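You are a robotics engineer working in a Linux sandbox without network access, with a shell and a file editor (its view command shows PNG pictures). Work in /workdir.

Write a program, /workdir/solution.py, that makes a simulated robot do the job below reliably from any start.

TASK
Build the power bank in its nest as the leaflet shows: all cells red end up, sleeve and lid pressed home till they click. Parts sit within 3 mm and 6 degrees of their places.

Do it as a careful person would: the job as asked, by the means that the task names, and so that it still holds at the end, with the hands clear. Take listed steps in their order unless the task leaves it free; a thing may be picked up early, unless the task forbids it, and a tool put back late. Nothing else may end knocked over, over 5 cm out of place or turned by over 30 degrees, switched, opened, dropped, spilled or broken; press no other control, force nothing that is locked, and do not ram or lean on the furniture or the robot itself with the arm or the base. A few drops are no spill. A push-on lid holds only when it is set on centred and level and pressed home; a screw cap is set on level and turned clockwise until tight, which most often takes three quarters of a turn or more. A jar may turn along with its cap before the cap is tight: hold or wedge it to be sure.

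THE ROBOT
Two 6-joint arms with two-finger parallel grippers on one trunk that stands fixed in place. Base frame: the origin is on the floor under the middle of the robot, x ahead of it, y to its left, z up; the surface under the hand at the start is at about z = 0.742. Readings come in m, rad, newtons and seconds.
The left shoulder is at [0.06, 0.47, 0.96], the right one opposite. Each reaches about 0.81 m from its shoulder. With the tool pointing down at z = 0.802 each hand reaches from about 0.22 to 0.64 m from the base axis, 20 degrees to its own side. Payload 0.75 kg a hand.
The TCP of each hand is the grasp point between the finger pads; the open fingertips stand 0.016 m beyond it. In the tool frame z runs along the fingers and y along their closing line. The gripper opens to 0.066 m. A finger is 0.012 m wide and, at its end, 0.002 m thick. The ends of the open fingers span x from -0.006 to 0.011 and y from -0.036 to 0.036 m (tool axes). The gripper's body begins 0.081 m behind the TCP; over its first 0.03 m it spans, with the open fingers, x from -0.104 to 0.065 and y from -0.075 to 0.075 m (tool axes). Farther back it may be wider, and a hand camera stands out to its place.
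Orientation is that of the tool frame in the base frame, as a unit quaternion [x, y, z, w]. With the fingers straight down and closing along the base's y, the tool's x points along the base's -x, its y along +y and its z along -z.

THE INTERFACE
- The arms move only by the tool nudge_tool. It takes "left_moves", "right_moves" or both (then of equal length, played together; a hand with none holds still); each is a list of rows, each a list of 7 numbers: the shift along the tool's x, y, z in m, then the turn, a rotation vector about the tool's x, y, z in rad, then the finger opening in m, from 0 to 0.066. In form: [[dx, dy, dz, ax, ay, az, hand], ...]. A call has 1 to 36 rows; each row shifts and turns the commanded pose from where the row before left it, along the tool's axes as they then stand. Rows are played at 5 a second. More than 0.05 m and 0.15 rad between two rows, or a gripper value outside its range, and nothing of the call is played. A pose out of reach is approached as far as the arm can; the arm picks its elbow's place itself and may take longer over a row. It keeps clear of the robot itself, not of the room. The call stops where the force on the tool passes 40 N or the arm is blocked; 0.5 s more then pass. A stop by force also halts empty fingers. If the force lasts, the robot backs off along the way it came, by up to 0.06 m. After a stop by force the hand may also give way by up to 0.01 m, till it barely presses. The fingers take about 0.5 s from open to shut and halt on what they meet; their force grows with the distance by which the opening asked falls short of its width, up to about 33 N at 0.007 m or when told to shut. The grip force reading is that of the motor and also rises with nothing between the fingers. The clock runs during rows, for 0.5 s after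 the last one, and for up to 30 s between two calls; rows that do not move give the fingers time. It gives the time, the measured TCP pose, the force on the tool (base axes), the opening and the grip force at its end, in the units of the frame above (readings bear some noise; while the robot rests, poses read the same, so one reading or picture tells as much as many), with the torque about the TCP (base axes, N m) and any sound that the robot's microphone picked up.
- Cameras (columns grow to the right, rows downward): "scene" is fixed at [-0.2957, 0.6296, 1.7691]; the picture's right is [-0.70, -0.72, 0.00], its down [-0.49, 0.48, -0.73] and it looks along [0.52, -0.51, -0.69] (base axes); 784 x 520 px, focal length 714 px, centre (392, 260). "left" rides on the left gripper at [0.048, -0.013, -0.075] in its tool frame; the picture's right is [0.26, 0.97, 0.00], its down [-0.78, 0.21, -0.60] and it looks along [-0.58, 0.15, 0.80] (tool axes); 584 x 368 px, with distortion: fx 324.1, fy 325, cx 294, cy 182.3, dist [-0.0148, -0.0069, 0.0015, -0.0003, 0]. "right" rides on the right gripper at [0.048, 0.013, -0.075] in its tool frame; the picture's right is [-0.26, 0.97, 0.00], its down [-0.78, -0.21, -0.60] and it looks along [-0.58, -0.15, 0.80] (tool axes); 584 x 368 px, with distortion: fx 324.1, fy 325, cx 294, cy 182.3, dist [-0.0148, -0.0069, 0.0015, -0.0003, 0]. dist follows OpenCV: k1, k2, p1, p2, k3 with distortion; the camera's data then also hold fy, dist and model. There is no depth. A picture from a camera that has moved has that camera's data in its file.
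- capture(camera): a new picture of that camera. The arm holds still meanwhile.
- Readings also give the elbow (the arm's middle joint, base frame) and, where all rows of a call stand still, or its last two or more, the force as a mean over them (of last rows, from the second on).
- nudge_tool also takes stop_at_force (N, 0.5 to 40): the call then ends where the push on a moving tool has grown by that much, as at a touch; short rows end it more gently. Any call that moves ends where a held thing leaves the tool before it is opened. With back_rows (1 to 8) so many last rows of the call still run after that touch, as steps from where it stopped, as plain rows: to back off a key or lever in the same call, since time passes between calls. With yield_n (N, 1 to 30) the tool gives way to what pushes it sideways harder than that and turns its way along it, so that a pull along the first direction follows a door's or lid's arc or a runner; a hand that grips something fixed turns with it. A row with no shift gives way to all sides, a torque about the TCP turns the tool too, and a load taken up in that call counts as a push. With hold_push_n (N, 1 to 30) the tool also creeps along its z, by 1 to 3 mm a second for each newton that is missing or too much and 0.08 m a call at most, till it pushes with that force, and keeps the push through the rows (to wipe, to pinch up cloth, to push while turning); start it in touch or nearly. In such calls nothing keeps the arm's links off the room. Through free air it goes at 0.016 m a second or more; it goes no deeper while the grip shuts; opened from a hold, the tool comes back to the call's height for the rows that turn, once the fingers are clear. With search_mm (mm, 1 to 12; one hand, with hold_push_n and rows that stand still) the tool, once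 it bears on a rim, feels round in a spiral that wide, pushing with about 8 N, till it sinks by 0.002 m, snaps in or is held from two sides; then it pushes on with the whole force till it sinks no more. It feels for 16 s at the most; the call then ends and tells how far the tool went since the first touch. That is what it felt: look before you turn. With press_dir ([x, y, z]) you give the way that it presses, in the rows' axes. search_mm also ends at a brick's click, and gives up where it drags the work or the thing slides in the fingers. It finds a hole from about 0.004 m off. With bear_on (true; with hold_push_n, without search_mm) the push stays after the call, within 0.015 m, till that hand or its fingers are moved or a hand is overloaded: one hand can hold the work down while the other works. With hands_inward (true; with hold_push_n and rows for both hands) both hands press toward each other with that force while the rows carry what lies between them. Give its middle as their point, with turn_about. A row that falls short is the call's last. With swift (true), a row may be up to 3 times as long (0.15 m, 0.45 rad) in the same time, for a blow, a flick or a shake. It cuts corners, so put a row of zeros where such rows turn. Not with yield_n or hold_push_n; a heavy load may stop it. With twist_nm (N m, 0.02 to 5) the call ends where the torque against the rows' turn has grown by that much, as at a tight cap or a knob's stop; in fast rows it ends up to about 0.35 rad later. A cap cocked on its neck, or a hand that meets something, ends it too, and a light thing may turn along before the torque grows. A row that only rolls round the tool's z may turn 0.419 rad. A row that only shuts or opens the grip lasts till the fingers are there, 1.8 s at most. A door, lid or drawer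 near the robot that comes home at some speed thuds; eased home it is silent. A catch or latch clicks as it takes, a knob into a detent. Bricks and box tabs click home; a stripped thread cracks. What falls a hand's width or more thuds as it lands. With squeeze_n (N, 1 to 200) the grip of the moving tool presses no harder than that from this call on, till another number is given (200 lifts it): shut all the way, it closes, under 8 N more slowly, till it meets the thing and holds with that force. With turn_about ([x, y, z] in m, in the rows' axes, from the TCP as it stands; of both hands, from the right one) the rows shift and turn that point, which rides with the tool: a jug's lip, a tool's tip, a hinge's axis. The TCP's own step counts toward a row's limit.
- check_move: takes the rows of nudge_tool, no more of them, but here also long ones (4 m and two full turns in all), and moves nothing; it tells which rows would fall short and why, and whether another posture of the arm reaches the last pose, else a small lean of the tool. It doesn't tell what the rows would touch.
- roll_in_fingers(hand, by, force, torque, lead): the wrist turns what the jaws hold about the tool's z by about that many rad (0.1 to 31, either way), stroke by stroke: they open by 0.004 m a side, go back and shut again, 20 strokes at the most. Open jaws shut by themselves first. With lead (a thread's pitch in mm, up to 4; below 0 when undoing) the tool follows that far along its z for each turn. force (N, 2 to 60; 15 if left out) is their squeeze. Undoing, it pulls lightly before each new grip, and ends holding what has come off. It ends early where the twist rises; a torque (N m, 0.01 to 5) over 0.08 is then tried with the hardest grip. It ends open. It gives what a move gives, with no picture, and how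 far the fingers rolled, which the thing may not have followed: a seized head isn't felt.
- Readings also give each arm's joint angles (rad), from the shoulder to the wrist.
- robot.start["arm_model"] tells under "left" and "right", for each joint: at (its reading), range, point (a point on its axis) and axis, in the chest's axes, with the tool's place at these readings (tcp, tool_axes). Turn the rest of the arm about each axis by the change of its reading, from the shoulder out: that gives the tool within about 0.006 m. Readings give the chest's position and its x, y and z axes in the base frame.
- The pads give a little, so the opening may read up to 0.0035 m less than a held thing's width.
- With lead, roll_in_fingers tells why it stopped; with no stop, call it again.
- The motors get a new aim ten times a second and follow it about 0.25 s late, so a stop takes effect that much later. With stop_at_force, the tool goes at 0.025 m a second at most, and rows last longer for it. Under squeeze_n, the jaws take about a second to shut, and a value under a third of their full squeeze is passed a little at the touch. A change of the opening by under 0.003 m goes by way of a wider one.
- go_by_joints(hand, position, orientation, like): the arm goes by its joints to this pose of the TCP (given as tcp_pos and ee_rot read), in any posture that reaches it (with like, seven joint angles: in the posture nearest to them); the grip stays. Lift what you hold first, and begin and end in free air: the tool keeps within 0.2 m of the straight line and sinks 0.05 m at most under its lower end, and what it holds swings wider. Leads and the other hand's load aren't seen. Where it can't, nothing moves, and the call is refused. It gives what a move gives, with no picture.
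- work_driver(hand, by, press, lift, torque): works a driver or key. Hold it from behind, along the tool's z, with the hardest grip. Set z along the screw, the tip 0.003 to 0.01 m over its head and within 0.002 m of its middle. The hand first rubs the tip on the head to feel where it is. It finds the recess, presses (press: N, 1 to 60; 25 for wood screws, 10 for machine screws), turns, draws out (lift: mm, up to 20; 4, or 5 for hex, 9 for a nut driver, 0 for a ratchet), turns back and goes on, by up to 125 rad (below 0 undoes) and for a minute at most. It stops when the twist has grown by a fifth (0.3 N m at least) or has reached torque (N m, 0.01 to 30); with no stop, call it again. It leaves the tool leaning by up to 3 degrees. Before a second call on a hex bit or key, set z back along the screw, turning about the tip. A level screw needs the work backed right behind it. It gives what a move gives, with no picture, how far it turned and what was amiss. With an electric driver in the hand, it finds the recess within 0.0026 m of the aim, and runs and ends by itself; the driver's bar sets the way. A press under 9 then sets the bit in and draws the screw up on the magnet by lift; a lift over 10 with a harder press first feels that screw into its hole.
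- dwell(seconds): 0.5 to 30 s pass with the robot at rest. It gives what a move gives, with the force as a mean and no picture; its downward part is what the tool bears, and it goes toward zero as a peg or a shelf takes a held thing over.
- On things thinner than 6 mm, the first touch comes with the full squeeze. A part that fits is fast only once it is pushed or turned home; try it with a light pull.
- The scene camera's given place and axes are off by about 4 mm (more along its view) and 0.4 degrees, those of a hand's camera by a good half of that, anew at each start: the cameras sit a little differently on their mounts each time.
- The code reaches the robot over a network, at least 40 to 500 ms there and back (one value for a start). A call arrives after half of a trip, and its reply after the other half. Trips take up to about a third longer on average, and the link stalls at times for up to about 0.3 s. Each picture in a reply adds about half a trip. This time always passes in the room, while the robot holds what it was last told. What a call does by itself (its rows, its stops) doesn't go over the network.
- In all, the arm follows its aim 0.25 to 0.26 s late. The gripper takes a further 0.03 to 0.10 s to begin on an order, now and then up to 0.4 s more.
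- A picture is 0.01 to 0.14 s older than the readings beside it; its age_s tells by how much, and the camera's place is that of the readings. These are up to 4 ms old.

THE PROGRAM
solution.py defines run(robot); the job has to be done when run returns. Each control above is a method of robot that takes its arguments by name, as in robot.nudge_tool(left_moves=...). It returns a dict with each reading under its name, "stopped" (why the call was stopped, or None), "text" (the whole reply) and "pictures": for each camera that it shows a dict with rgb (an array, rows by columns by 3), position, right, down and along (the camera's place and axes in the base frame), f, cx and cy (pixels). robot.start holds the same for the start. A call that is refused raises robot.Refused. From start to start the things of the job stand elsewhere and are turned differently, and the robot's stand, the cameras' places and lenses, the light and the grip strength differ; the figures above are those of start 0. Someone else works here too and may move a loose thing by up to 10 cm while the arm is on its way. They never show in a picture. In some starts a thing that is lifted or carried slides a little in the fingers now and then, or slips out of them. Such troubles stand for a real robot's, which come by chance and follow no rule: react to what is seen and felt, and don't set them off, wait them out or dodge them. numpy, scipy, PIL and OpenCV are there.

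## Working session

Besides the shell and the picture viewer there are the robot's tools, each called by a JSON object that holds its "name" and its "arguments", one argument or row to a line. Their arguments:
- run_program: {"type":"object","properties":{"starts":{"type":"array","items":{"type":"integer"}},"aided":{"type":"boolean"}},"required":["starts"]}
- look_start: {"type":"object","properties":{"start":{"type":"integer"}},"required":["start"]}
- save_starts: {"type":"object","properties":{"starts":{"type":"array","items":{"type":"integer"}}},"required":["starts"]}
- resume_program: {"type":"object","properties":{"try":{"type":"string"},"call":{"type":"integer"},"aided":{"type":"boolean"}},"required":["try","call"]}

Start 0 reads:
t: 0.0
left_tcp_pos: [0.3448, 0.0736, 1.0239]
left_ee_rot: [0.002, 1.0, 0.007, -0.004]
left_wrist_force: [0.0, -1.8, -0.4]
left_moment: [0.01, 0.04, -0.01]
left_opening: 0.066
left_finger_force: 0.0
left_joint angles: [0.948, 0.485, 0.0, 0.998, 0.0, 1.674, 0.944]
left_elbow: [0.172, 0.3129, 1.1971]
right_tcp_pos: [0.3472, -0.232, 1.0766]
right_ee_rot: [-0.001, 1.0, -0.004, -0.005]
right_wrist_force: [0.1, 0.1, 0.1]
right_moment: [-0.03, -0.02, 0.01]
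right_opening: 0.066
right_finger_force: 0.1
right_joint angles: [0.691, 0.056, 0.0, 1.447, 0.0, 1.653, 0.689]
right_elbow: [0.1191, -0.421, 1.2559]
chest position: [-0.0, -0.0, 0.9598]
chest axes: [[1.0, 0.0004, 0.0], [-0.0004, 1.0, 0.0], [0.0, 0.0, 1.0]]
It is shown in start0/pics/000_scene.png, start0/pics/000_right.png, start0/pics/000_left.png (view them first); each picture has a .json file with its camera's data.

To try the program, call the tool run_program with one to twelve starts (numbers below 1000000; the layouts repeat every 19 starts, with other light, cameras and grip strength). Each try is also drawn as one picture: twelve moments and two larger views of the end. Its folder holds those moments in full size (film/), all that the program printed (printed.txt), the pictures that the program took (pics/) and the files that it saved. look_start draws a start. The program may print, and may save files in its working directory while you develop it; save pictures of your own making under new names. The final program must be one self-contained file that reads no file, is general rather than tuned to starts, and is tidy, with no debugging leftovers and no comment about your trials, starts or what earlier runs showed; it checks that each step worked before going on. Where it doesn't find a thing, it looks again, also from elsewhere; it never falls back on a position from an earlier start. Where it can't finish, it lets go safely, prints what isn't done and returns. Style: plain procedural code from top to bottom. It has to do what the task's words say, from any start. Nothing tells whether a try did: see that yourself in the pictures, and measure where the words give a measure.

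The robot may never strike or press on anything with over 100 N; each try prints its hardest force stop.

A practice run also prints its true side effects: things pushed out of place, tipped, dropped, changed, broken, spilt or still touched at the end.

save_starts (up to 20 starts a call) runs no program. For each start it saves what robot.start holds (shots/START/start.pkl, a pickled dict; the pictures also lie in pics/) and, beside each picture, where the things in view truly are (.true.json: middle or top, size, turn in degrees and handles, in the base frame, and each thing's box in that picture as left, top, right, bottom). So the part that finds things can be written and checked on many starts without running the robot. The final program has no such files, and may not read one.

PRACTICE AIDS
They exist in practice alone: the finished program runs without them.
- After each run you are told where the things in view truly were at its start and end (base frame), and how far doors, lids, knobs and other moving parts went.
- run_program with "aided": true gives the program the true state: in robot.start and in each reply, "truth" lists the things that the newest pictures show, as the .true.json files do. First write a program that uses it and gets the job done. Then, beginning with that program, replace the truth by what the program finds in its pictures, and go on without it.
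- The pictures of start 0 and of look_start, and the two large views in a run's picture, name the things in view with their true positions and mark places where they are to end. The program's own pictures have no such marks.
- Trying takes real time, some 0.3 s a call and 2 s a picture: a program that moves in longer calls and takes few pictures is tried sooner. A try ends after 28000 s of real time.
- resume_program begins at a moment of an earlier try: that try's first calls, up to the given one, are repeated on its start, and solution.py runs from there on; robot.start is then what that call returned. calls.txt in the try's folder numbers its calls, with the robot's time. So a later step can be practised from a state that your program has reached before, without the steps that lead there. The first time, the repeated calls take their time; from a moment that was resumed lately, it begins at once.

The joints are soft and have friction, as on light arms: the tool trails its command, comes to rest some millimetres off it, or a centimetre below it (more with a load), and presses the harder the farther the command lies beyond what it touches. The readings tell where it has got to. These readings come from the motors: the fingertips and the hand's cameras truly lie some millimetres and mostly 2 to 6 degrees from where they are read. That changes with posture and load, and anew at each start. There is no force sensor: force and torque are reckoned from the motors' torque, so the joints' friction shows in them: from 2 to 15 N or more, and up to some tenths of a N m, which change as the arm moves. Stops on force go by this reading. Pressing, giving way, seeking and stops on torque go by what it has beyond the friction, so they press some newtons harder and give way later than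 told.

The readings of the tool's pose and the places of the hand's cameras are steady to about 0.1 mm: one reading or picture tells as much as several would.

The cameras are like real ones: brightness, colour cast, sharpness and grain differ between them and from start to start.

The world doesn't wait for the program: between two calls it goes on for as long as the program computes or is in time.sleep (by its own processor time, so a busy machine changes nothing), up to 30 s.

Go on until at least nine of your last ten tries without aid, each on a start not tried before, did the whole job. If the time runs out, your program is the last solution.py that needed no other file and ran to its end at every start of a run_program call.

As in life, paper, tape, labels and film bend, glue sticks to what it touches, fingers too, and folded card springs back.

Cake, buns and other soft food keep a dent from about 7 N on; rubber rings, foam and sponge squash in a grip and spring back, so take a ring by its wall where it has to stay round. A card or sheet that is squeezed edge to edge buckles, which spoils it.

```bash
cd /workdir; ls -laR . | head -50; cat start0/pics/*.json; nproc; python3 -V; pip list 2>/dev/null
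```

```text
.:
total 16
drwxr-xr-x  4 agent agent 4096 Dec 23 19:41 .
drwxr-xr-x 22 root  root  4096 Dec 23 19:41 ..
drwxr-xr-x  2 agent agent 4096 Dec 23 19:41 pics
drwxr-xr-x  3 agent agent 4096 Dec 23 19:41 start0

./pics:
total 8
drwxr-xr-x 2 agent agent 4096 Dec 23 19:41 .
drwxr-xr-x 4 agent agent 4096 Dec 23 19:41 ..

./start0:
total 12
drwxr-xr-x 3 agent agent 4096 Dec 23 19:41 .
drwxr-xr-x 4 agent agent 4096 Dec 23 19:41 ..
drwxr-xr-x 2 agent agent 4096 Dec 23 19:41 pics

./start0/pics:
total 1248
drwxr-xr-x 2 agent agent   4096 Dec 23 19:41 .
drwxr-xr-x 3 agent agent   4096 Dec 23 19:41 ..
-rw-r--r-- 1 agent agent    277 Jan  1  1970 000_left.json
-rw-r--r-- 1 agent agent 314984 Jan  1  1970 000_left.png
-rw-r--r-- 1 agent agent    281 Jan  1  1970 000_right.json
-rw-r--r-- 1 agent agent 315479 Jan  1  1970 000_right.png
-rw-r--r-- 1 agent agent    198 Jan  1  1970 000_scene.json
-rw-r--r-- 1 agent agent 618896 Jan  1  1970 000_scene.png
{"position": [0.2982, 0.0608, 1.0987], "right": [-0.2545, 0.967, 0.0145], "down": [0.7804, 0.1965, 0.5936], "along": [0.5711, 0.1624, -0.8047], "f": 324.1, "cx": 294.0, "cy": 182.3, "fy": 325.0, "dist": [-0.0148, -0.0069, 0.0015, -0.0003, 0], "model": "radial", "age_s": 0.022}{"position": [0.3003, -0.2193, 1.1521], "right": [0.2523, 0.9676, -0.0119], "down": [0.7825, -0.1968, 0.5907], "along": [0.5692, -0.1584, -0.8068], "f": 324.1, "cx": 294.0, "cy": 182.3, "fy": 325.0, "dist": [-0.0148, -0.0069, 0.0015, -0.0003, 0], "model": "radial", "age_s": 0.024}{"position": [-0.2957, 0.6296, 1.7691], "right": [-0.6971, -0.717, 0.0], "down": [-0.4932, 0.4795, -0.7258], "along": [0.5204, -0.506, -0.6879], "f": 714.3, "cx": 392.0, "cy": 260.0, "age_s": 0.036}2
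Python 3.13.15
```

View /workdir/start0/pics/000_scene.png

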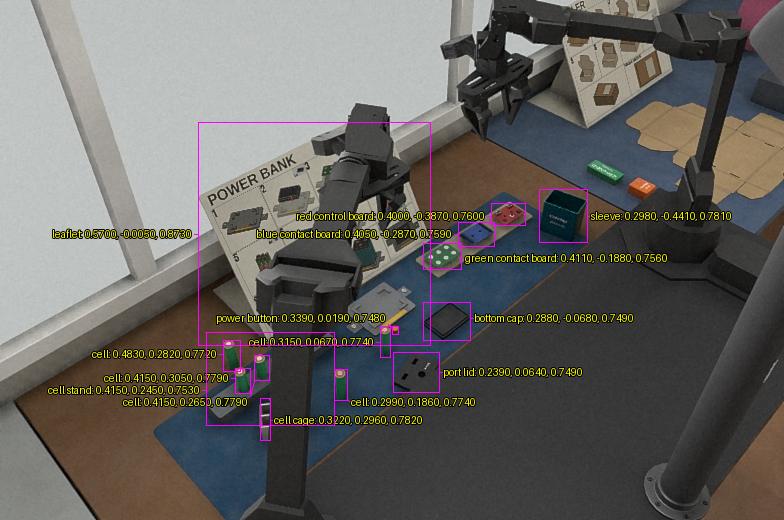

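View /workdir/start0/pics/000_left.png

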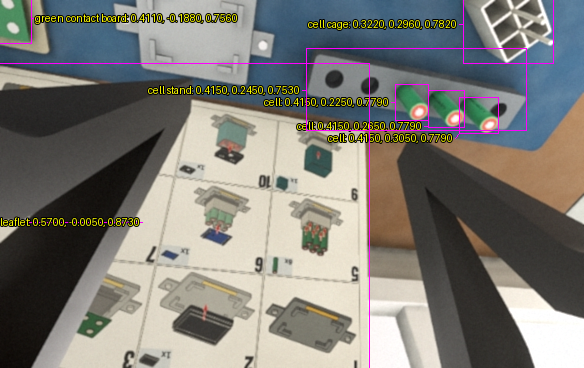

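View /workdir/start0/pics/000_right.png

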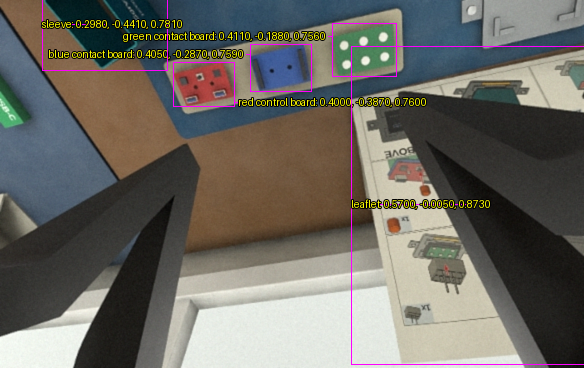

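{"name": "save_starts", "arguments": {
  "starts": [0,1,2,3,4,5,6,7,8,9,10,11,12,13,14,15,16,17,18]
}}

```text
shots/0: start.pkl, pics/000_scene.true.json, pics/000_right.true.json, pics/000_left.true.json
shots/1: start.pkl, pics/000_scene.true.json, pics/000_right.true.json, pics/000_left.true.json
shots/2: start.pkl, pics/000_scene.true.json, pics/000_right.true.json, pics/000_left.true.json
shots/3: start.pkl, pics/000_scene.true.json, pics/000_right.true.json, pics/000_left.true.json
shots/4: start.pkl, pics/000_scene.true.json, pics/000_right.true.json, pics/000_left.true.json
shots/5: start.pkl, pics/000_scene.true.json, pics/000_right.true.json, pics/000_left.true.json
shots/6: start.pkl, pics/000_scene.true.json, pics/000_right.true.json, pics/000_left.true.json
shots/7: start.pkl, pics/000_scene.true.json, pics/000_right.true.json, pics/000_left.true.json
shots/8: start.pkl, pics/000_scene.true.json, pics/000_right.true.json, pics/000_left.true.json
shots/9: start.pkl, pics/000_scene.true.json, pics/000_right.true.json, pics/000_left.true.json
shots/10: start.pkl, pics/000_scene.true.json, pics/000_right.true.json, pics/000_left.true.json
shots/11: start.pkl, pics/000_scene.true.json, pics/000_right.true.json, pics/000_left.true.json
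shots/12: start.pkl, pics/000_scene.true.json, pics/000_right.true.json, pics/000_left.true.json
shots/13: start.pkl, pics/000_scene.true.json, pics/000_right.true.json, pics/000_left.true.json
shots/14: start.pkl, pics/000_scene.true.json, pics/000_right.true.json, pics/000_left.true.json
shots/15: start.pkl, pics/000_scene.true.json, pics/000_right.true.json, pics/000_left.true.json
shots/16: start.pkl, pics/000_scene.true.json, pics/000_right.true.json, pics/000_left.true.json
shots/17: start.pkl, pics/000_scene.true.json, pics/000_right.true.json, pics/000_left.true.json
shots/18: start.pkl, pics/000_scene.true.json, pics/000_right.true.json, pics/000_left.true.json
```

```bash
cd /workdir; ls shots/0 shots/0/pics; cat shots/0/pics/000_scene.true.json; echo; python3 -c "
import pickle
d=pickle.load(open('shots/0/start.pkl','rb'))
for k,v in d.items():
    if k=='pictures':
        for c,p in v.items(): print(c,{a:(b if a!='rgb' else b.shape) for a,b in p.items()})
    else: print(k,':',v)
"; python3 -c "
import numpy,scipy,cv2,PIL;print(numpy.__version__,scipy.__version__,cv2.__version__,PIL.__version__)
import matplotlib"; free -g
```

```text
shots/0:
pics
start.pkl

shots/0/pics:
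000_left.json
000_left.png
000_left.true.json
000_right.json
000_right.png
000_right.true.json
000_scene.json
000_scene.png
000_scene.true.json
{"time_s": 0.0, "things": [{"name": "bottom cap", "centre": [0.288, -0.068, 0.749], "size": [0.076, 0.054, 0.013], "yaw": 90.0, "tilt": 0, "foot_top_z": [0.742, 0.755], "box": [423, 302, 470, 340]}, {"name": "green contact board", "centre": [0.411, -0.188, 0.756], "size": [0.068, 0.046, 0.003], "yaw": -93.0, "tilt": 0, "foot_top_z": [0.755, 0.758], "box": [423, 243, 461, 269]}, {"name": "cell cage", "centre": [0.322, 0.296, 0.782], "size": [0.068, 0.046, 0.08], "yaw": 54.0, "tilt": 0, "foot_top_z": [0.742, 0.822], "box": [260, 398, 270, 440]}, {"name": "cell", "centre": [0.483, 0.282, 0.772], "size": [0.018, 0.018, 0.065], "yaw": -49.0, "tilt": 0, "foot_top_z": [0.74, 0.805], "box": [223, 340, 240, 371]}, {"name": "cell", "centre": [0.415, 0.305, 0.779], "size": [0.018, 0.018, 0.065], "yaw": -50.0, "tilt": 0, "foot_top_z": [0.747, 0.812], "box": [235, 368, 250, 393]}, {"name": "cell", "centre": [0.415, 0.265, 0.779], "size": [0.018, 0.018, 0.065], "yaw": -10.0, "tilt": 0, "foot_top_z": [0.747, 0.812], "box": [254, 355, 269, 380]}, {"name": "cell", "centre": [0.415, 0.225, 0.779], "size": [0.018, 0.018, 0.065], "yaw": 30.0, "tilt": 0, "foot_top_z": [0.747, 0.812]}, {"name": "cell", "centre": [0.299, 0.186, 0.774], "size": [0.018, 0.018, 0.065], "yaw": -163.0, "tilt": 0, "foot_top_z": [0.742, 0.807], "box": [334, 369, 347, 400]}, {"name": "cell", "centre": [0.315, 0.067, 0.774], "size": [0.018, 0.018, 0.065], "yaw": 27.0, "tilt": 0, "foot_top_z": [0.742, 0.807], "box": [380, 326, 390, 357]}, {"name": "blue contact board", "centre": [0.405, -0.287, 0.759], "size": [0.066, 0.044, 0.008], "yaw": -93.0, "tilt": 0, "foot_top_z": [0.755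, 0.763], "box": [458, 222, 494, 246]}, {"name": "red control board", "centre": [0.4, -0.387, 0.76], "size": [0.066, 0.044, 0.01], "yaw": -93.0, "tilt": 0, "foot_top_z": [0.755, 0.765], "box": [491, 203, 525, 225]}, {"name": "power button", "centre": [0.339, 0.019, 0.748], "size": [0.012, 0.012, 0.012], "yaw": 69.0, "tilt": 0, "foot_top_z": [0.742, 0.753], "box": [392, 326, 398, 334]}, {"name": "sleeve", "centre": [0.298, -0.441, 0.781], "size": [0.076, 0.054, 0.079], "yaw": -167.0, "tilt": 0, "foot_top_z": [0.742, 0.821], "box": [539, 189, 587, 242]}, {"name": "port lid", "centre": [0.239, 0.064, 0.749], "size": [0.076, 0.054, 0.013], "yaw": -74.0, "tilt": 0, "foot_top_z": [0.742, 0.755], "box": [393, 352, 439, 392]}, {"name": "leaflet", "centre": [0.57, -0.005, 0.873], "size": [0.42, 0.193, 0.265], "yaw": -91.0, "tilt": 0, "foot_top_z": [0.74, 1.005], "box": [198, 122, 430, 345]}, {"name": "cell stand", "centre": [0.415, 0.245, 0.753], "size": [0.25, 0.044, 0.023], "yaw": -90.0, "tilt": 0, "foot_top_z": [0.742, 0.765], "box": [206, 332, 334, 425]}]}
stopped : None
text : t: 0.0
left_tcp_pos: [0.3448, 0.0736, 1.0239]
left_ee_rot: [0.002, 1.0, 0.007, -0.004]
left_wrist_force: [0.0, -1.8, -0.4]
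left_moment: [0.01, 0.04, -0.01]
left_opening: 0.066
left_finger_force: 0.0
left_joint angles: [0.948, 0.485, 0.0, 0.998, 0.0, 1.674, 0.944]
left_elbow: [0.172, 0.3129, 1.1971]
right_tcp_pos: [0.3472, -0.232, 1.0766]
right_ee_rot: [-0.001, 1.0, -0.004, -0.005]
right_wrist_force: [0.1, 0.1, 0.1]
right_moment: [-0.03, -0.02, 0.01]
right_opening: 0.066
right_finger_force: 0.1
right_joint angles: [0.691, 0.056, 0.0, 1.447, 0.0, 1.653, 0.689]
right_elbow: [0.1191, -0.421, 1.2559]
chest position: [-0.0, -0.0, 0.9598]
chest axes: [[1.0, 0.0004, 0.0], [-0.0004, 1.0, 0.0], [0.0, 0.0, 1.0]]
t : 0.0
left_tcp_pos : [0.3448, 0.0736, 1.0239]
left_ee_rot : [0.002, 1.0, 0.007, -0.004]
left_wrist_force : [0.0, -1.8, -0.4]
left_moment : [0.01, 0.04, -0.01]
left_opening : 0.066
left_finger_force : 0.0
left_joint angles : [0.948, 0.485, 0.0, 0.998, 0.0, 1.674, 0.944]
left_elbow : [0.172, 0.3129, 1.1971]
right_tcp_pos : [0.3472, -0.232, 1.0766]
right_ee_rot : [-0.001, 1.0, -0.004, -0.005]
right_wrist_force : [0.1, 0.1, 0.1]
right_moment : [-0.03, -0.02, 0.01]
right_opening : 0.066
right_finger_force : 0.1
right_joint angles : [0.691, 0.056, 0.0, 1.447, 0.0, 1.653, 0.689]
right_elbow : [0.1191, -0.421, 1.2559]
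chest position : [-0.0, -0.0, 0.9598]
chest axes : [[1.0, 0.0004, 0.0], [-0.0004, 1.0, 0.0], [0.0, 0.0, 1.0]]
scene {'position': array([-0.2957,  0.6296,  1.7691]), 'right': array([-0.6971, -0.717 ,  0.    ]), 'down': array([-0.4932,  0.4795, -0.7258]), 'along': array([ 0.5204, -0.506 , -0.6879]), 'f': 714.3, 'cx': 392.0, 'cy': 260.0, 'age_s': 0.036, 'rgb': (520, 784, 3)}
right {'position': array([ 0.3003, -0.2193,  1.1521]), 'right': array([ 0.2523,  0.9676, -0.0119]), 'down': array([ 0.7825, -0.1968,  0.5907]), 'along': array([ 0.5692, -0.1584, -0.8068]), 'f': 324.1, 'cx': 294.0, 'cy': 182.3, 'fy': 325.0, 'dist': array([-0.0148, -0.0069,  0.0015, -0.0003,  0.    ]), 'model': 'radial', 'age_s': 0.024, 'rgb': (368, 584, 3)}
left {'position': array([0.2982, 0.0608, 1.0987]), 'right': array([-0.2545,  0.967 ,  0.0145]), 'down': array([0.7804, 0.1965, 0.5936]), 'along': array([ 0.5711,  0.1624, -0.8047]), 'f': 324.1, 'cx': 294.0, 'cy': 182.3, 'fy': 325.0, 'dist': array([-0.0148, -0.0069,  0.0015, -0.0003,  0.    ]), 'model': 'radial', 'age_s': 0.022, 'rgb': (368, 584, 3)}
arm_model : {'left': {'at': [0.94806, 0.4859, 0.0, 0.9978, -0.0007, 1.67447, 0.94352], 'range': [[-3.05433, 3.05433], [-1.81514, 1.22173], [0.0, 0.0], [0.03491, 3.10669], [-3.05433, 3.05433], [-1.8326, 2.19911], [-3.05433, 3.05433]], 'point': [[0.06, 0.47, -0.0481], [0.06, 0.47, 0.0], [0.06, 0.47, 0.0], [0.1724, 0.3134, 0.2375], [0.2886, 0.1516, 0.2549], [0.3467, 0.0707, 0.2636], [0.3458, 0.0721, 0.1588]], 'axis': [[0.0, 0.0, -1.0], [0.8123, 0.5832, 0.0], [0.0, 0.0, 0.0], [0.8123, 0.5832, 0.0], [-0.581, 0.8092, -0.087], [0.8123, 0.5833, 0.0007], [0.0091, -0.0139, 0.9999]], 'slides': [False, False, False, False, False, False, False], 'tcp': [0.345, 0.0734, 0.0639], 'tool_axes': [[-1.0, 0.0036, 0.0084], [0.0037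, 0.9999, 0.0138], [-0.0083, 0.0139, -0.9999]]}, 'right': {'at': [0.69115, 0.05637, 0.0, 1.44723, 0.00052, 1.65248, 0.68871], 'range': [[-3.05433, 3.05433], [-1.81514, 1.22173], [0.0, 0.0], [0.03491, 3.10669], [-3.05433, 3.05433], [-1.8326, 2.19911], [-3.05433, 3.05433]], 'point': [[0.06, -0.47, -0.048], [0.06, -0.47, 0.0], [0.06, -0.47, 0.0], [0.1188, -0.4213, 0.2962], [0.2726, -0.2941, 0.3096], [0.3495, -0.2305, 0.3163], [0.3483, -0.2314, 0.2115]], 'axis': [[0.0, 0.0, 1.0], [-0.6375, 0.7705, 0.0], [0.0, 0.0, 0.0], [-0.6375, 0.7705, 0.0], [0.7687, 0.636, 0.067], [-0.6375, 0.7705, 0.0005], [-0.0116, -0.009, -0.9999]], 'slides': [False, False, False, False, False, False, False], 'tcp': [0.3472, -0.2323, 0.1166], 'tool_axes': [[-0.9999, -0.0016, 0.0108], [-0.0017, 1.0, -0.009], [-0.0108, -0.009, -0.9999]]}}
2.3.5 1.16.1 4.12.0 12.3.0
               total        used        free      shared  buff/cache   available
Mem:               3           0           3           0           0           3
Swap:              0           0           0Traceback (most recent call last):
  File "<string>", line 3, in <module>
    import matplotlib
ModuleNotFoundError: No module named 'matplotlib'
```

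View /workdir/shots/0/pics/000_scene.png

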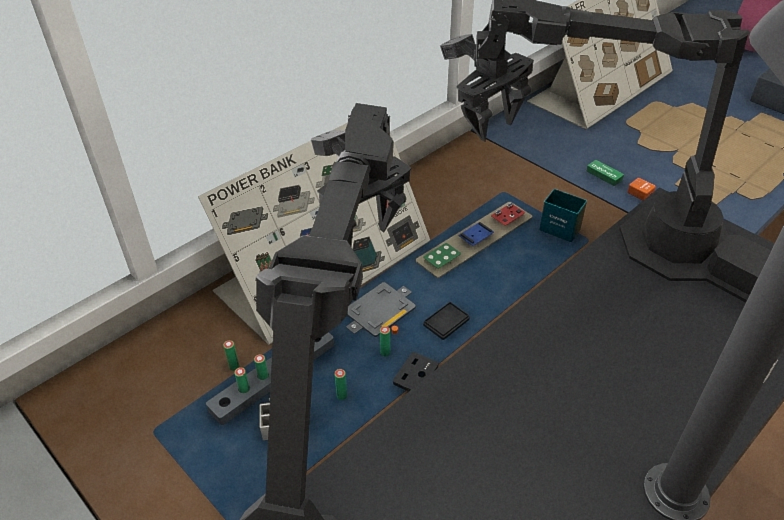

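```bash
cd /workdir; mkdir -p v; python3 -c "
import cv2,numpy as np,json
for g in range(0,19,4):
    ims=[cv2.imread(f'shots/{min(s,18)}/pics/000_scene.png') for s in range(g,g+4)]
    cv2.imwrite(f'v/m{g}.png',np.vstack([np.hstack(ims[:2]),np.hstack(ims[2:])]))
for s in range(19):
    th={}
    for c in ['scene','left','right']:
        for t in json.load(open(f'shots/{s}/pics/000_{c}.true.json'))['things']:
            th[(t['name'],tuple(t['centre']))]=t
    print('---',s)
    for k in sorted(th): 
        t=th[k]; print('  ',t['name'],t['centre'],t['yaw'],t['tilt'],t['size'] if s<1 else '', {a:b for a,b in t.items() if a not in ('name','centre','yaw','tilt','size','box','foot_top_z')} or '')
"
```

```text
--- 0
   blue contact board [0.405, -0.287, 0.759] -93.0 0 [0.066, 0.044, 0.008] 
   bottom cap [0.288, -0.068, 0.749] 90.0 0 [0.076, 0.054, 0.013] 
   cell [0.299, 0.186, 0.774] -163.0 0 [0.018, 0.018, 0.065] 
   cell [0.315, 0.067, 0.774] 27.0 0 [0.018, 0.018, 0.065] 
   cell [0.415, 0.225, 0.779] 30.0 0 [0.018, 0.018, 0.065] 
   cell [0.415, 0.265, 0.779] -10.0 0 [0.018, 0.018, 0.065] 
   cell [0.415, 0.305, 0.779] -50.0 0 [0.018, 0.018, 0.065] 
   cell [0.483, 0.282, 0.772] -49.0 0 [0.018, 0.018, 0.065] 
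   cell cage [0.322, 0.296, 0.782] 54.0 0 [0.068, 0.046, 0.08] 
   cell stand [0.415, 0.245, 0.753] -90.0 0 [0.25, 0.044, 0.023] 
   green contact board [0.411, -0.188, 0.756] -93.0 0 [0.068, 0.046, 0.003] 
   leaflet [0.57, -0.005, 0.873] -91.0 0 [0.42, 0.193, 0.265] 
   port lid [0.239, 0.064, 0.749] -74.0 0 [0.076, 0.054, 0.013] 
   power button [0.339, 0.019, 0.748] 69.0 0 [0.012, 0.012, 0.012] 
   red control board [0.4, -0.387, 0.76] -93.0 0 [0.066, 0.044, 0.01] 
   sleeve [0.298, -0.441, 0.781] -167.0 0 [0.076, 0.054, 0.079] 
--- 1
   blue contact board [0.411, -0.35, 0.759] -92.0 0  
   board rest [0.411, -0.35, 0.748] -92.0 0  
   bottom cap [0.261, 0.011, 0.749] 180.0 0  
   cell [0.264, 0.267, 0.774] -21.0 0  
   cell [0.272, -0.057, 0.774] -4.0 0  
   cell [0.275, 0.073, 0.774] 78.0 0  
   cell [0.323, 0.164, 0.774] -68.0 0  
   cell [0.34, 0.118, 0.774] 87.0 0  
   cell [0.484, 0.142, 0.772] 141.0 0  
   cell cage [0.312, 0.334, 0.782] -61.0 0  
   cell stand [0.415, 0.145, 0.753] -90.0 0  
   green contact board [0.414, -0.25, 0.756] -92.0 0  
   leaflet [0.572, -0.155, 0.873] -90.0 0  
   port lid [0.278, -0.115, 0.749] 175.0 0  
   red control board [0.408, -0.45, 0.76] -92.0 0  
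   sleeve [0.301, -0.356, 0.781] -163.0 0  
--- 2
   blue contact board [0.465, -0.32, 0.759] -90.0 0  
   board rest [0.465, -0.32, 0.748] -90.0 0  
   bottom cap [0.326, -0.039, 0.749] 22.0 0  
   cell [0.353, 0.045, 0.774] 109.0 0  
   cell [0.362, -0.142, 0.774] -126.0 0  
   cell [0.379, 0.336, 0.774] 134.0 0  
   cell [0.465, 0.215, 0.779] -10.0 0  
   cell [0.516, 0.182, 0.774] 95.0 0  
   cell [0.561, 0.253, 0.772] 169.0 0  
   cell cage [0.445, 0.407, 0.782] 91.0 0  
   cell stand [0.465, 0.195, 0.753] -90.0 0  
   green contact board [0.465, -0.22, 0.756] -90.0 0  
   port lid [0.352, -0.306, 0.749] 157.0 0  
   power button [0.353, -0.194, 0.748] 164.0 0  
   red control board [0.465, -0.42, 0.76] -90.0 0  
   sleeve [0.334, -0.413, 0.781] -106.0 0  
--- 3
   blue contact board [0.508, -0.325, 0.759] -94.0 0  
   board rest [0.508, -0.325, 0.748] -94.0 0  
   bottom cap [0.389, 0.126, 0.749] -121.0 0  
   cell [0.447, 0.31, 0.774] -27.0 0  
   cell [0.503, -0.039, 0.781] 166.0 0  
   cell [0.519, 0.161, 0.779] 30.0 0  
   cell [0.543, 0.017, 0.756] -103.0 82  
   cell [0.603, 0.346, 0.749] -93.0 90  
   cell [0.611, 0.234, 0.749] 93.0 90  
   cell cage [0.385, 0.392, 0.782] -170.0 0  
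   cell stand [0.519, 0.181, 0.753] -90.0 0  
   green contact board [0.514, -0.225, 0.756] -94.0 0  
   leaflet [0.668, -0.026, 0.873] -91.0 0  
   port lid [0.375, -0.034, 0.749] -89.0 0  
   power button [0.435, -0.264, 0.748] -80.0 0  
   sleeve [0.38, -0.367, 0.781] -52.0 0  
--- 4
   blue contact board [0.466, -0.314, 0.759] -87.0 0  
   board rest [0.466, -0.314, 0.748] -87.0 0  
   bottom cap [0.348, 0.08, 0.749] -175.0 0  
   cell [0.282, 0.234, 0.774] 79.0 0  
   cell [0.283, 0.153, 0.774] 177.0 0  
   cell [0.302, -0.025, 0.774] -118.0 0  
   cell [0.392, 0.187, 0.774] -22.0 0  
   cell [0.465, 0.305, 0.779] -50.0 0  
   cell [0.605, 0.341, 0.772] -56.0 0  
   cell cage [0.352, 0.297, 0.782] -160.0 0  
   cell stand [0.465, 0.245, 0.753] -90.0 0  
   green contact board [0.46, -0.214, 0.756] -87.0 0  
   port lid [0.341, -0.14, 0.749] 29.0 0  
   power button [0.317, -0.395, 0.748] -179.0 0  
   red control board [0.472, -0.413, 0.76] -87.0 0  
   sleeve [0.34, -0.288, 0.781] 173.0 0  
--- 5
   blue contact board [0.374, -0.342, 0.759] -83.0 0  
   bottom cap [0.307, 0.161, 0.749] 101.0 0  
   cell [0.296, 0.282, 0.774] 153.0 0  
   cell [0.302, 0.233, 0.774] -81.0 0  
   cell [0.305, -0.097, 0.774] 46.0 0  
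   cell [0.319, 0.023, 0.774] -34.0 0  
   cell [0.415, 0.175, 0.779] 30.0 0  
   cell [0.509, 0.237, 0.772] 37.0 0  
   cell cage [0.245, 0.004, 0.782] -58.0 0  
   cell stand [0.415, 0.195, 0.753] -90.0 0  
   green contact board [0.361, -0.242, 0.756] -83.0 0  
   leaflet [0.574, -0.05, 0.873] -90.0 0  
   port lid [0.259, -0.426, 0.749] 12.0 0  
   power button [0.298, -0.162, 0.748] 20.0 0  
   red control board [0.388, -0.441, 0.76] -83.0 0  
   sleeve [0.57, -0.382, 0.779] 116.0 0  
--- 6
   blue contact board [0.47, -0.316, 0.759] -87.0 0  
   bottom cap [0.381, 0.144, 0.749] -37.0 0  
   cell [0.297, 0.27, 0.774] -86.0 0  
   cell [0.325, 0.064, 0.774] -103.0 0  
   cell [0.465, 0.185, 0.779] 70.0 0  
   cell [0.465, 0.225, 0.779] 30.0 0  
   cell [0.465, 0.265, 0.779] -10.0 0  
   cell [0.633, 0.286, 0.772] 39.0 0  
   cell cage [0.37, 0.306, 0.782] 65.0 0  
   cell stand [0.465, 0.245, 0.753] -90.0 0  
   green contact board [0.464, -0.216, 0.756] -87.0 0  
   leaflet [0.632, 0.0, 0.873] -90.0 0  
   port lid [0.333, -0.127, 0.749] 110.0 0  
   power button [0.357, -0.003, 0.748] 52.0 0  
   red control board [0.476, -0.416, 0.76] -87.0 0  
   sleeve [0.321, -0.328, 0.781] -161.0 0  
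--- 7
   blue contact board [0.465, -0.27, 0.759] -90.0 0  
   board rest [0.465, -0.27, 0.748] -90.0 0  
   bottom cap [0.319, -0.03, 0.749] 151.0 0  
   cell [0.355, 0.106, 0.774] 59.0 0  
   cell [0.359, 0.229, 0.774] -162.0 0  
   cell [0.399, 0.079, 0.774] -38.0 0  
   cell [0.449, 0.414, 0.774] 38.0 0  
   cell [0.468, 0.2, 0.779] 32.0 0  
   cell [0.554, 0.339, 0.749] 87.0 90  
   cell cage [0.395, 0.305, 0.782] 103.0 0  
   cell stand [0.467, 0.22, 0.753] -88.0 0  
   green contact board [0.465, -0.17, 0.756] -90.0 0  
   port lid [0.361, -0.16, 0.749] 107.0 0  
   power button [0.374, -0.233, 0.748] 152.0 0  
   red control board [0.465, -0.37, 0.76] -90.0 0  
   sleeve [0.341, -0.374, 0.781] -165.0 0  
--- 8
   blue contact board [0.438, -0.253, 0.759] -94.0 0  
   board rest [0.438, -0.253, 0.748] -94.0 0  
   bottom cap [0.367, 0.374, 0.749] -179.0 0  
   cell [0.306, 0.038, 0.774] 36.0 0  
   cell [0.345, 0.312, 0.774] 64.0 0  
   cell [0.397, 0.29, 0.774] -68.0 0  
   cell [0.461, 0.21, 0.779] 31.0 0  
   cell [0.498, 0.077, 0.774] -96.0 0  
   cell [0.608, 0.377, 0.772] -46.0 0  
   cell cage [0.341, 0.153, 0.782] 174.0 0  
   cell stand [0.46, 0.23, 0.753] -89.0 0  
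   green contact board [0.444, -0.153, 0.756] -94.0 0  
   leaflet [0.627, -0.005, 0.873] -90.0 0  
   port lid [0.369, 0.027, 0.749] 84.0 0  
   red control board [0.432, -0.352, 0.76] -94.0 0  
   sleeve [0.334, -0.148, 0.781] 58.0 0  
--- 9
   blue contact board [0.496, -0.259, 0.759] -91.0 0  
   board rest [0.496, -0.259, 0.748] -91.0 0  
   bottom cap [0.378, -0.061, 0.749] -129.0 0  
   cell [0.345, 0.125, 0.774] 86.0 0  
   cell [0.415, 0.375, 0.774] 138.0 0  
   cell [0.437, 0.157, 0.774] 18.0 0  
   cell [0.502, 0.258, 0.779] -3.0 0  
   cell [0.506, 0.218, 0.779] 37.0 0  
   cell [0.58, 0.351, 0.772] -129.0 0  
   cell cage [0.372, 0.233, 0.782] 145.0 0  
   cell stand [0.504, 0.238, 0.753] -83.0 0  
   green contact board [0.498, -0.159, 0.756] -91.0 0  
   leaflet [0.671, -0.055, 0.873] -91.0 0  
   port lid [0.372, -0.204, 0.749] -122.0 0  
   red control board [0.495, -0.359, 0.76] -91.0 0  
   sleeve [0.42, -0.448, 0.781] -2.0 0  
--- 10
   blue contact board [0.514, -0.362, 0.759] -88.0 0  
   bottom cap [0.408, 0.102, 0.749] -59.0 0  
   cell [0.374, -0.172, 0.774] 123.0 0  
   cell [0.403, 0.209, 0.774] 28.0 0  
   cell [0.431, 0.005, 0.774] -50.0 0  
   cell [0.451, 0.326, 0.774] 41.0 0  
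   cell [0.517, 0.207, 0.779] -46.0 0  
   cell [0.523, 0.128, 0.779] 34.0 0  
   cell cage [0.403, -0.097, 0.782] -100.0 0  
   cell stand [0.522, 0.148, 0.753] -86.0 0  
   green contact board [0.511, -0.262, 0.756] -88.0 0  
   leaflet [0.681, -0.091, 0.873] -90.0 0  
   port lid [0.452, -0.59, 0.748] 131.0 2  
   power button [0.427, -0.173, 0.748] 152.0 0  
   red control board [0.517, -0.462, 0.76] -88.0 0  
   sleeve [0.391, -0.382, 0.781] 44.0 0  
--- 11
   blue contact board [0.465, -0.308, 0.759] -90.0 0  
   board rest [0.465, -0.308, 0.748] -90.0 0  
   bottom cap [0.351, -0.169, 0.749] 156.0 0  
   cell [0.332, 0.042, 0.774] -18.0 0  
   cell [0.338, 0.146, 0.774] 29.0 0  
   cell [0.38, 0.254, 0.774] 91.0 0  
   cell [0.384, 0.383, 0.774] 2.0 0  
   cell [0.396, 0.127, 0.774] 176.0 0  
   cell [0.572, 0.246, 0.772] -178.0 0  
   cell cage [0.596, 0.358, 0.78] 39.0 0  
   cell stand [0.465, 0.245, 0.753] -90.0 0  
   green contact board [0.466, -0.208, 0.756] -90.0 0  
   port lid [0.318, -0.334, 0.749] -85.0 0  
   power button [0.437, -0.09, 0.748] 2.0 0  
   red control board [0.465, -0.408, 0.76] -90.0 0  
   sleeve [0.325, -0.448, 0.781] 17.0 0  
--- 12
   blue contact board [0.434, -0.299, 0.759] -86.0 0  
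   board rest [0.434, -0.299, 0.748] -86.0 0  
   bottom cap [0.347, 0.163, 0.749] -80.0 0  
   cell [0.309, -0.186, 0.774] -64.0 0  
   cell [0.362, 0.335, 0.774] -109.0 0  
   cell [0.416, 0.165, 0.774] -59.0 0  
   cell [0.48, 0.2, 0.779] 31.0 0  
   cell [0.481, 0.16, 0.779] 71.0 0  
   cell [0.575, 0.343, 0.772] -66.0 0  
   cell cage [0.375, 0.253, 0.782] -1.0 0  
   cell stand [0.48, 0.22, 0.753] -89.0 0  
   green contact board [0.426, -0.199, 0.756] -86.0 0  
   port lid [0.322, 0.041, 0.749] 82.0 0  
   power button [0.313, -0.275, 0.748] 61.0 0  
   red control board [0.441, -0.398, 0.76] -86.0 0  
   sleeve [0.363, -0.079, 0.781] -73.0 0  
--- 13
   blue contact board [0.559, -0.353, 0.759] -93.0 0  
   board rest [0.559, -0.353, 0.748] -93.0 0  
   bottom cap [0.432, -0.032, 0.749] -178.0 0  
   cell [0.412, -0.128, 0.774] 163.0 0  
   cell [0.457, 0.131, 0.774] -51.0 0  
   cell [0.547, 0.166, 0.779] 30.0 0  
   cell [0.595, -0.029, 0.751] -90.0 90  
   cell [0.601, 0.189, 0.774] 24.0 0  
   cell [0.654, 0.352, 0.749] -89.0 90  
   cell cage [0.439, 0.199, 0.782] -103.0 0  
   cell stand [0.547, 0.186, 0.753] -90.0 0  
   green contact board [0.564, -0.253, 0.756] -93.0 0  
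   port lid [0.439, -0.284, 0.749] -115.0 0  
   power button [0.487, -0.203, 0.748] -65.0 0  
   red control board [0.555, -0.453, 0.76] -93.0 0  
   sleeve [0.442, -0.428, 0.781] 81.0 0  
--- 14
   blue contact board [0.463, -0.272, 0.759] -91.0 0  
   bottom cap [0.35, 0.066, 0.749] 158.0 0  
   cell [0.328, 0.153, 0.774] -123.0 0  
   cell [0.33, 0.205, 0.774] 128.0 0  
   cell [0.338, 0.376, 0.774] -140.0 0  
   cell [0.412, 0.063, 0.756] -12.0 81  
   cell [0.465, 0.305, 0.779] -50.0 0  
   cell [0.56, 0.248, 0.749] 87.0 90  
   cell cage [0.316, 0.276, 0.782] -110.0 0  
   cell stand [0.465, 0.245, 0.753] -90.0 0  
   green contact board [0.464, -0.172, 0.756] -91.0 0  
   leaflet [0.622, -0.008, 0.873] -92.0 0  
   port lid [0.35, -0.362, 0.749] 4.0 0  
   power button [0.357, -0.181, 0.748] 125.0 0  
   red control board [0.461, -0.372, 0.76] -91.0 0  
   sleeve [0.323, -0.094, 0.781] -55.0 0  
--- 15
   blue contact board [0.515, -0.32, 0.759] -90.0 0  
   board rest [0.515, -0.32, 0.748] -90.0 0  
   bottom cap [0.389, 0.363, 0.749] -12.0 0  
   cell [0.342, 0.111, 0.774] -84.0 0  
   cell [0.359, 0.188, 0.774] 72.0 0  
   cell [0.381, 0.247, 0.774] 92.0 0  
   cell [0.499, -0.034, 0.781] -36.0 0  
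   cell [0.506, 0.233, 0.779] -4.0 0  
   cell [0.545, 0.193, 0.774] -171.0 0  
   cell cage [0.365, 0.049, 0.782] 159.0 0  
   cell stand [0.508, 0.214, 0.753] -84.0 0  
   green contact board [0.515, -0.22, 0.756] -90.0 0  
   port lid [0.391, -0.242, 0.749] -57.0 0  
   power button [0.39, -0.17, 0.748] -171.0 0  
   red control board [0.515, -0.42, 0.76] -90.0 0  
   sleeve [0.357, -0.057, 0.781] -78.0 0  
--- 16
   blue contact board [0.423, -0.266, 0.759] -90.0 0  
   board rest [0.423, -0.266, 0.748] -90.0 0  
   bottom cap [0.313, 0.334, 0.749] -179.0 0  
   cell [0.293, -0.122, 0.774] 69.0 0  
   cell [0.297, 0.229, 0.774] -150.0 0  
   cell [0.395, 0.292, 0.774] -51.0 0  
   cell [0.41, 0.139, 0.774] -74.0 0  
   cell [0.476, 0.25, 0.779] -13.0 0  
   cell [0.657, 0.276, 0.772] -95.0 0  
   cell cage [0.318, 0.142, 0.782] 156.0 0  
   cell stand [0.475, 0.23, 0.753] -93.0 0  
   green contact board [0.423, -0.166, 0.756] -90.0 0  
   port lid [0.337, -0.012, 0.749] 88.0 0  
   power button [0.289, 0.058, 0.748] 102.0 0  
   red control board [0.424, -0.366, 0.76] -90.0 0  
   sleeve [0.319, -0.326, 0.781] -169.0 0  
--- 17
   blue contact board [0.509, -0.37, 0.759] -91.0 0  
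   board rest [0.509, -0.37, 0.748] -91.0 0  
   bottom cap [0.406, -0.012, 0.749] 7.0 0  
   cell [0.414, -0.128, 0.751] -91.0 90  
   cell [0.422, 0.055, 0.774] -107.0 0  
   cell [0.501, 0.101, 0.779] 70.0 0  
   cell [0.556, 0.299, 0.774] 158.0 0  
   cell [0.639, 0.243, 0.772] 75.0 0  
   cell [0.645, 0.166, 0.772] -147.0 0  
   cell cage [0.378, 0.202, 0.782] -176.0 0  
   cell stand [0.501, 0.161, 0.753] -90.0 0  
   green contact board [0.511, -0.27, 0.756] -91.0 0  
   leaflet [0.676, -0.119, 0.873] -89.0 0  
   port lid [0.384, -0.229, 0.749] 96.0 0  
   red control board [0.507, -0.47, 0.76] -91.0 0  
   sleeve [0.399, -0.547, 0.781] -122.0 0  
--- 18
   blue contact board [0.565, -0.27, 0.759] -90.0 0  
   board rest [0.565, -0.27, 0.748] -90.0 0  
   bottom cap [0.415, -0.129, 0.749] 170.0 0  
   cell [0.406, 0.106, 0.774] 179.0 0  
   cell [0.434, 0.165, 0.774] -125.0 0  
   cell [0.501, 0.182, 0.774] -52.0 0  
   cell [0.559, 0.209, 0.779] 71.0 0  
   cell [0.638, 0.288, 0.772] -69.0 0  
   cell [0.681, 0.365, 0.772] -4.0 0  
   cell cage [0.461, 0.342, 0.782] -3.0 0  
   cell stand [0.557, 0.269, 0.753] -89.0 0  
   green contact board [0.565, -0.17, 0.756] -90.0 0  
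   port lid [0.434, -0.246, 0.749] 17.0 0  
   power button [0.468, 0.069, 0.748] -109.0 0  
   red control board [0.565, -0.37, 0.76] -90.0 0  
   sleeve [0.46, -0.379, 0.781] -62.0 0  
```

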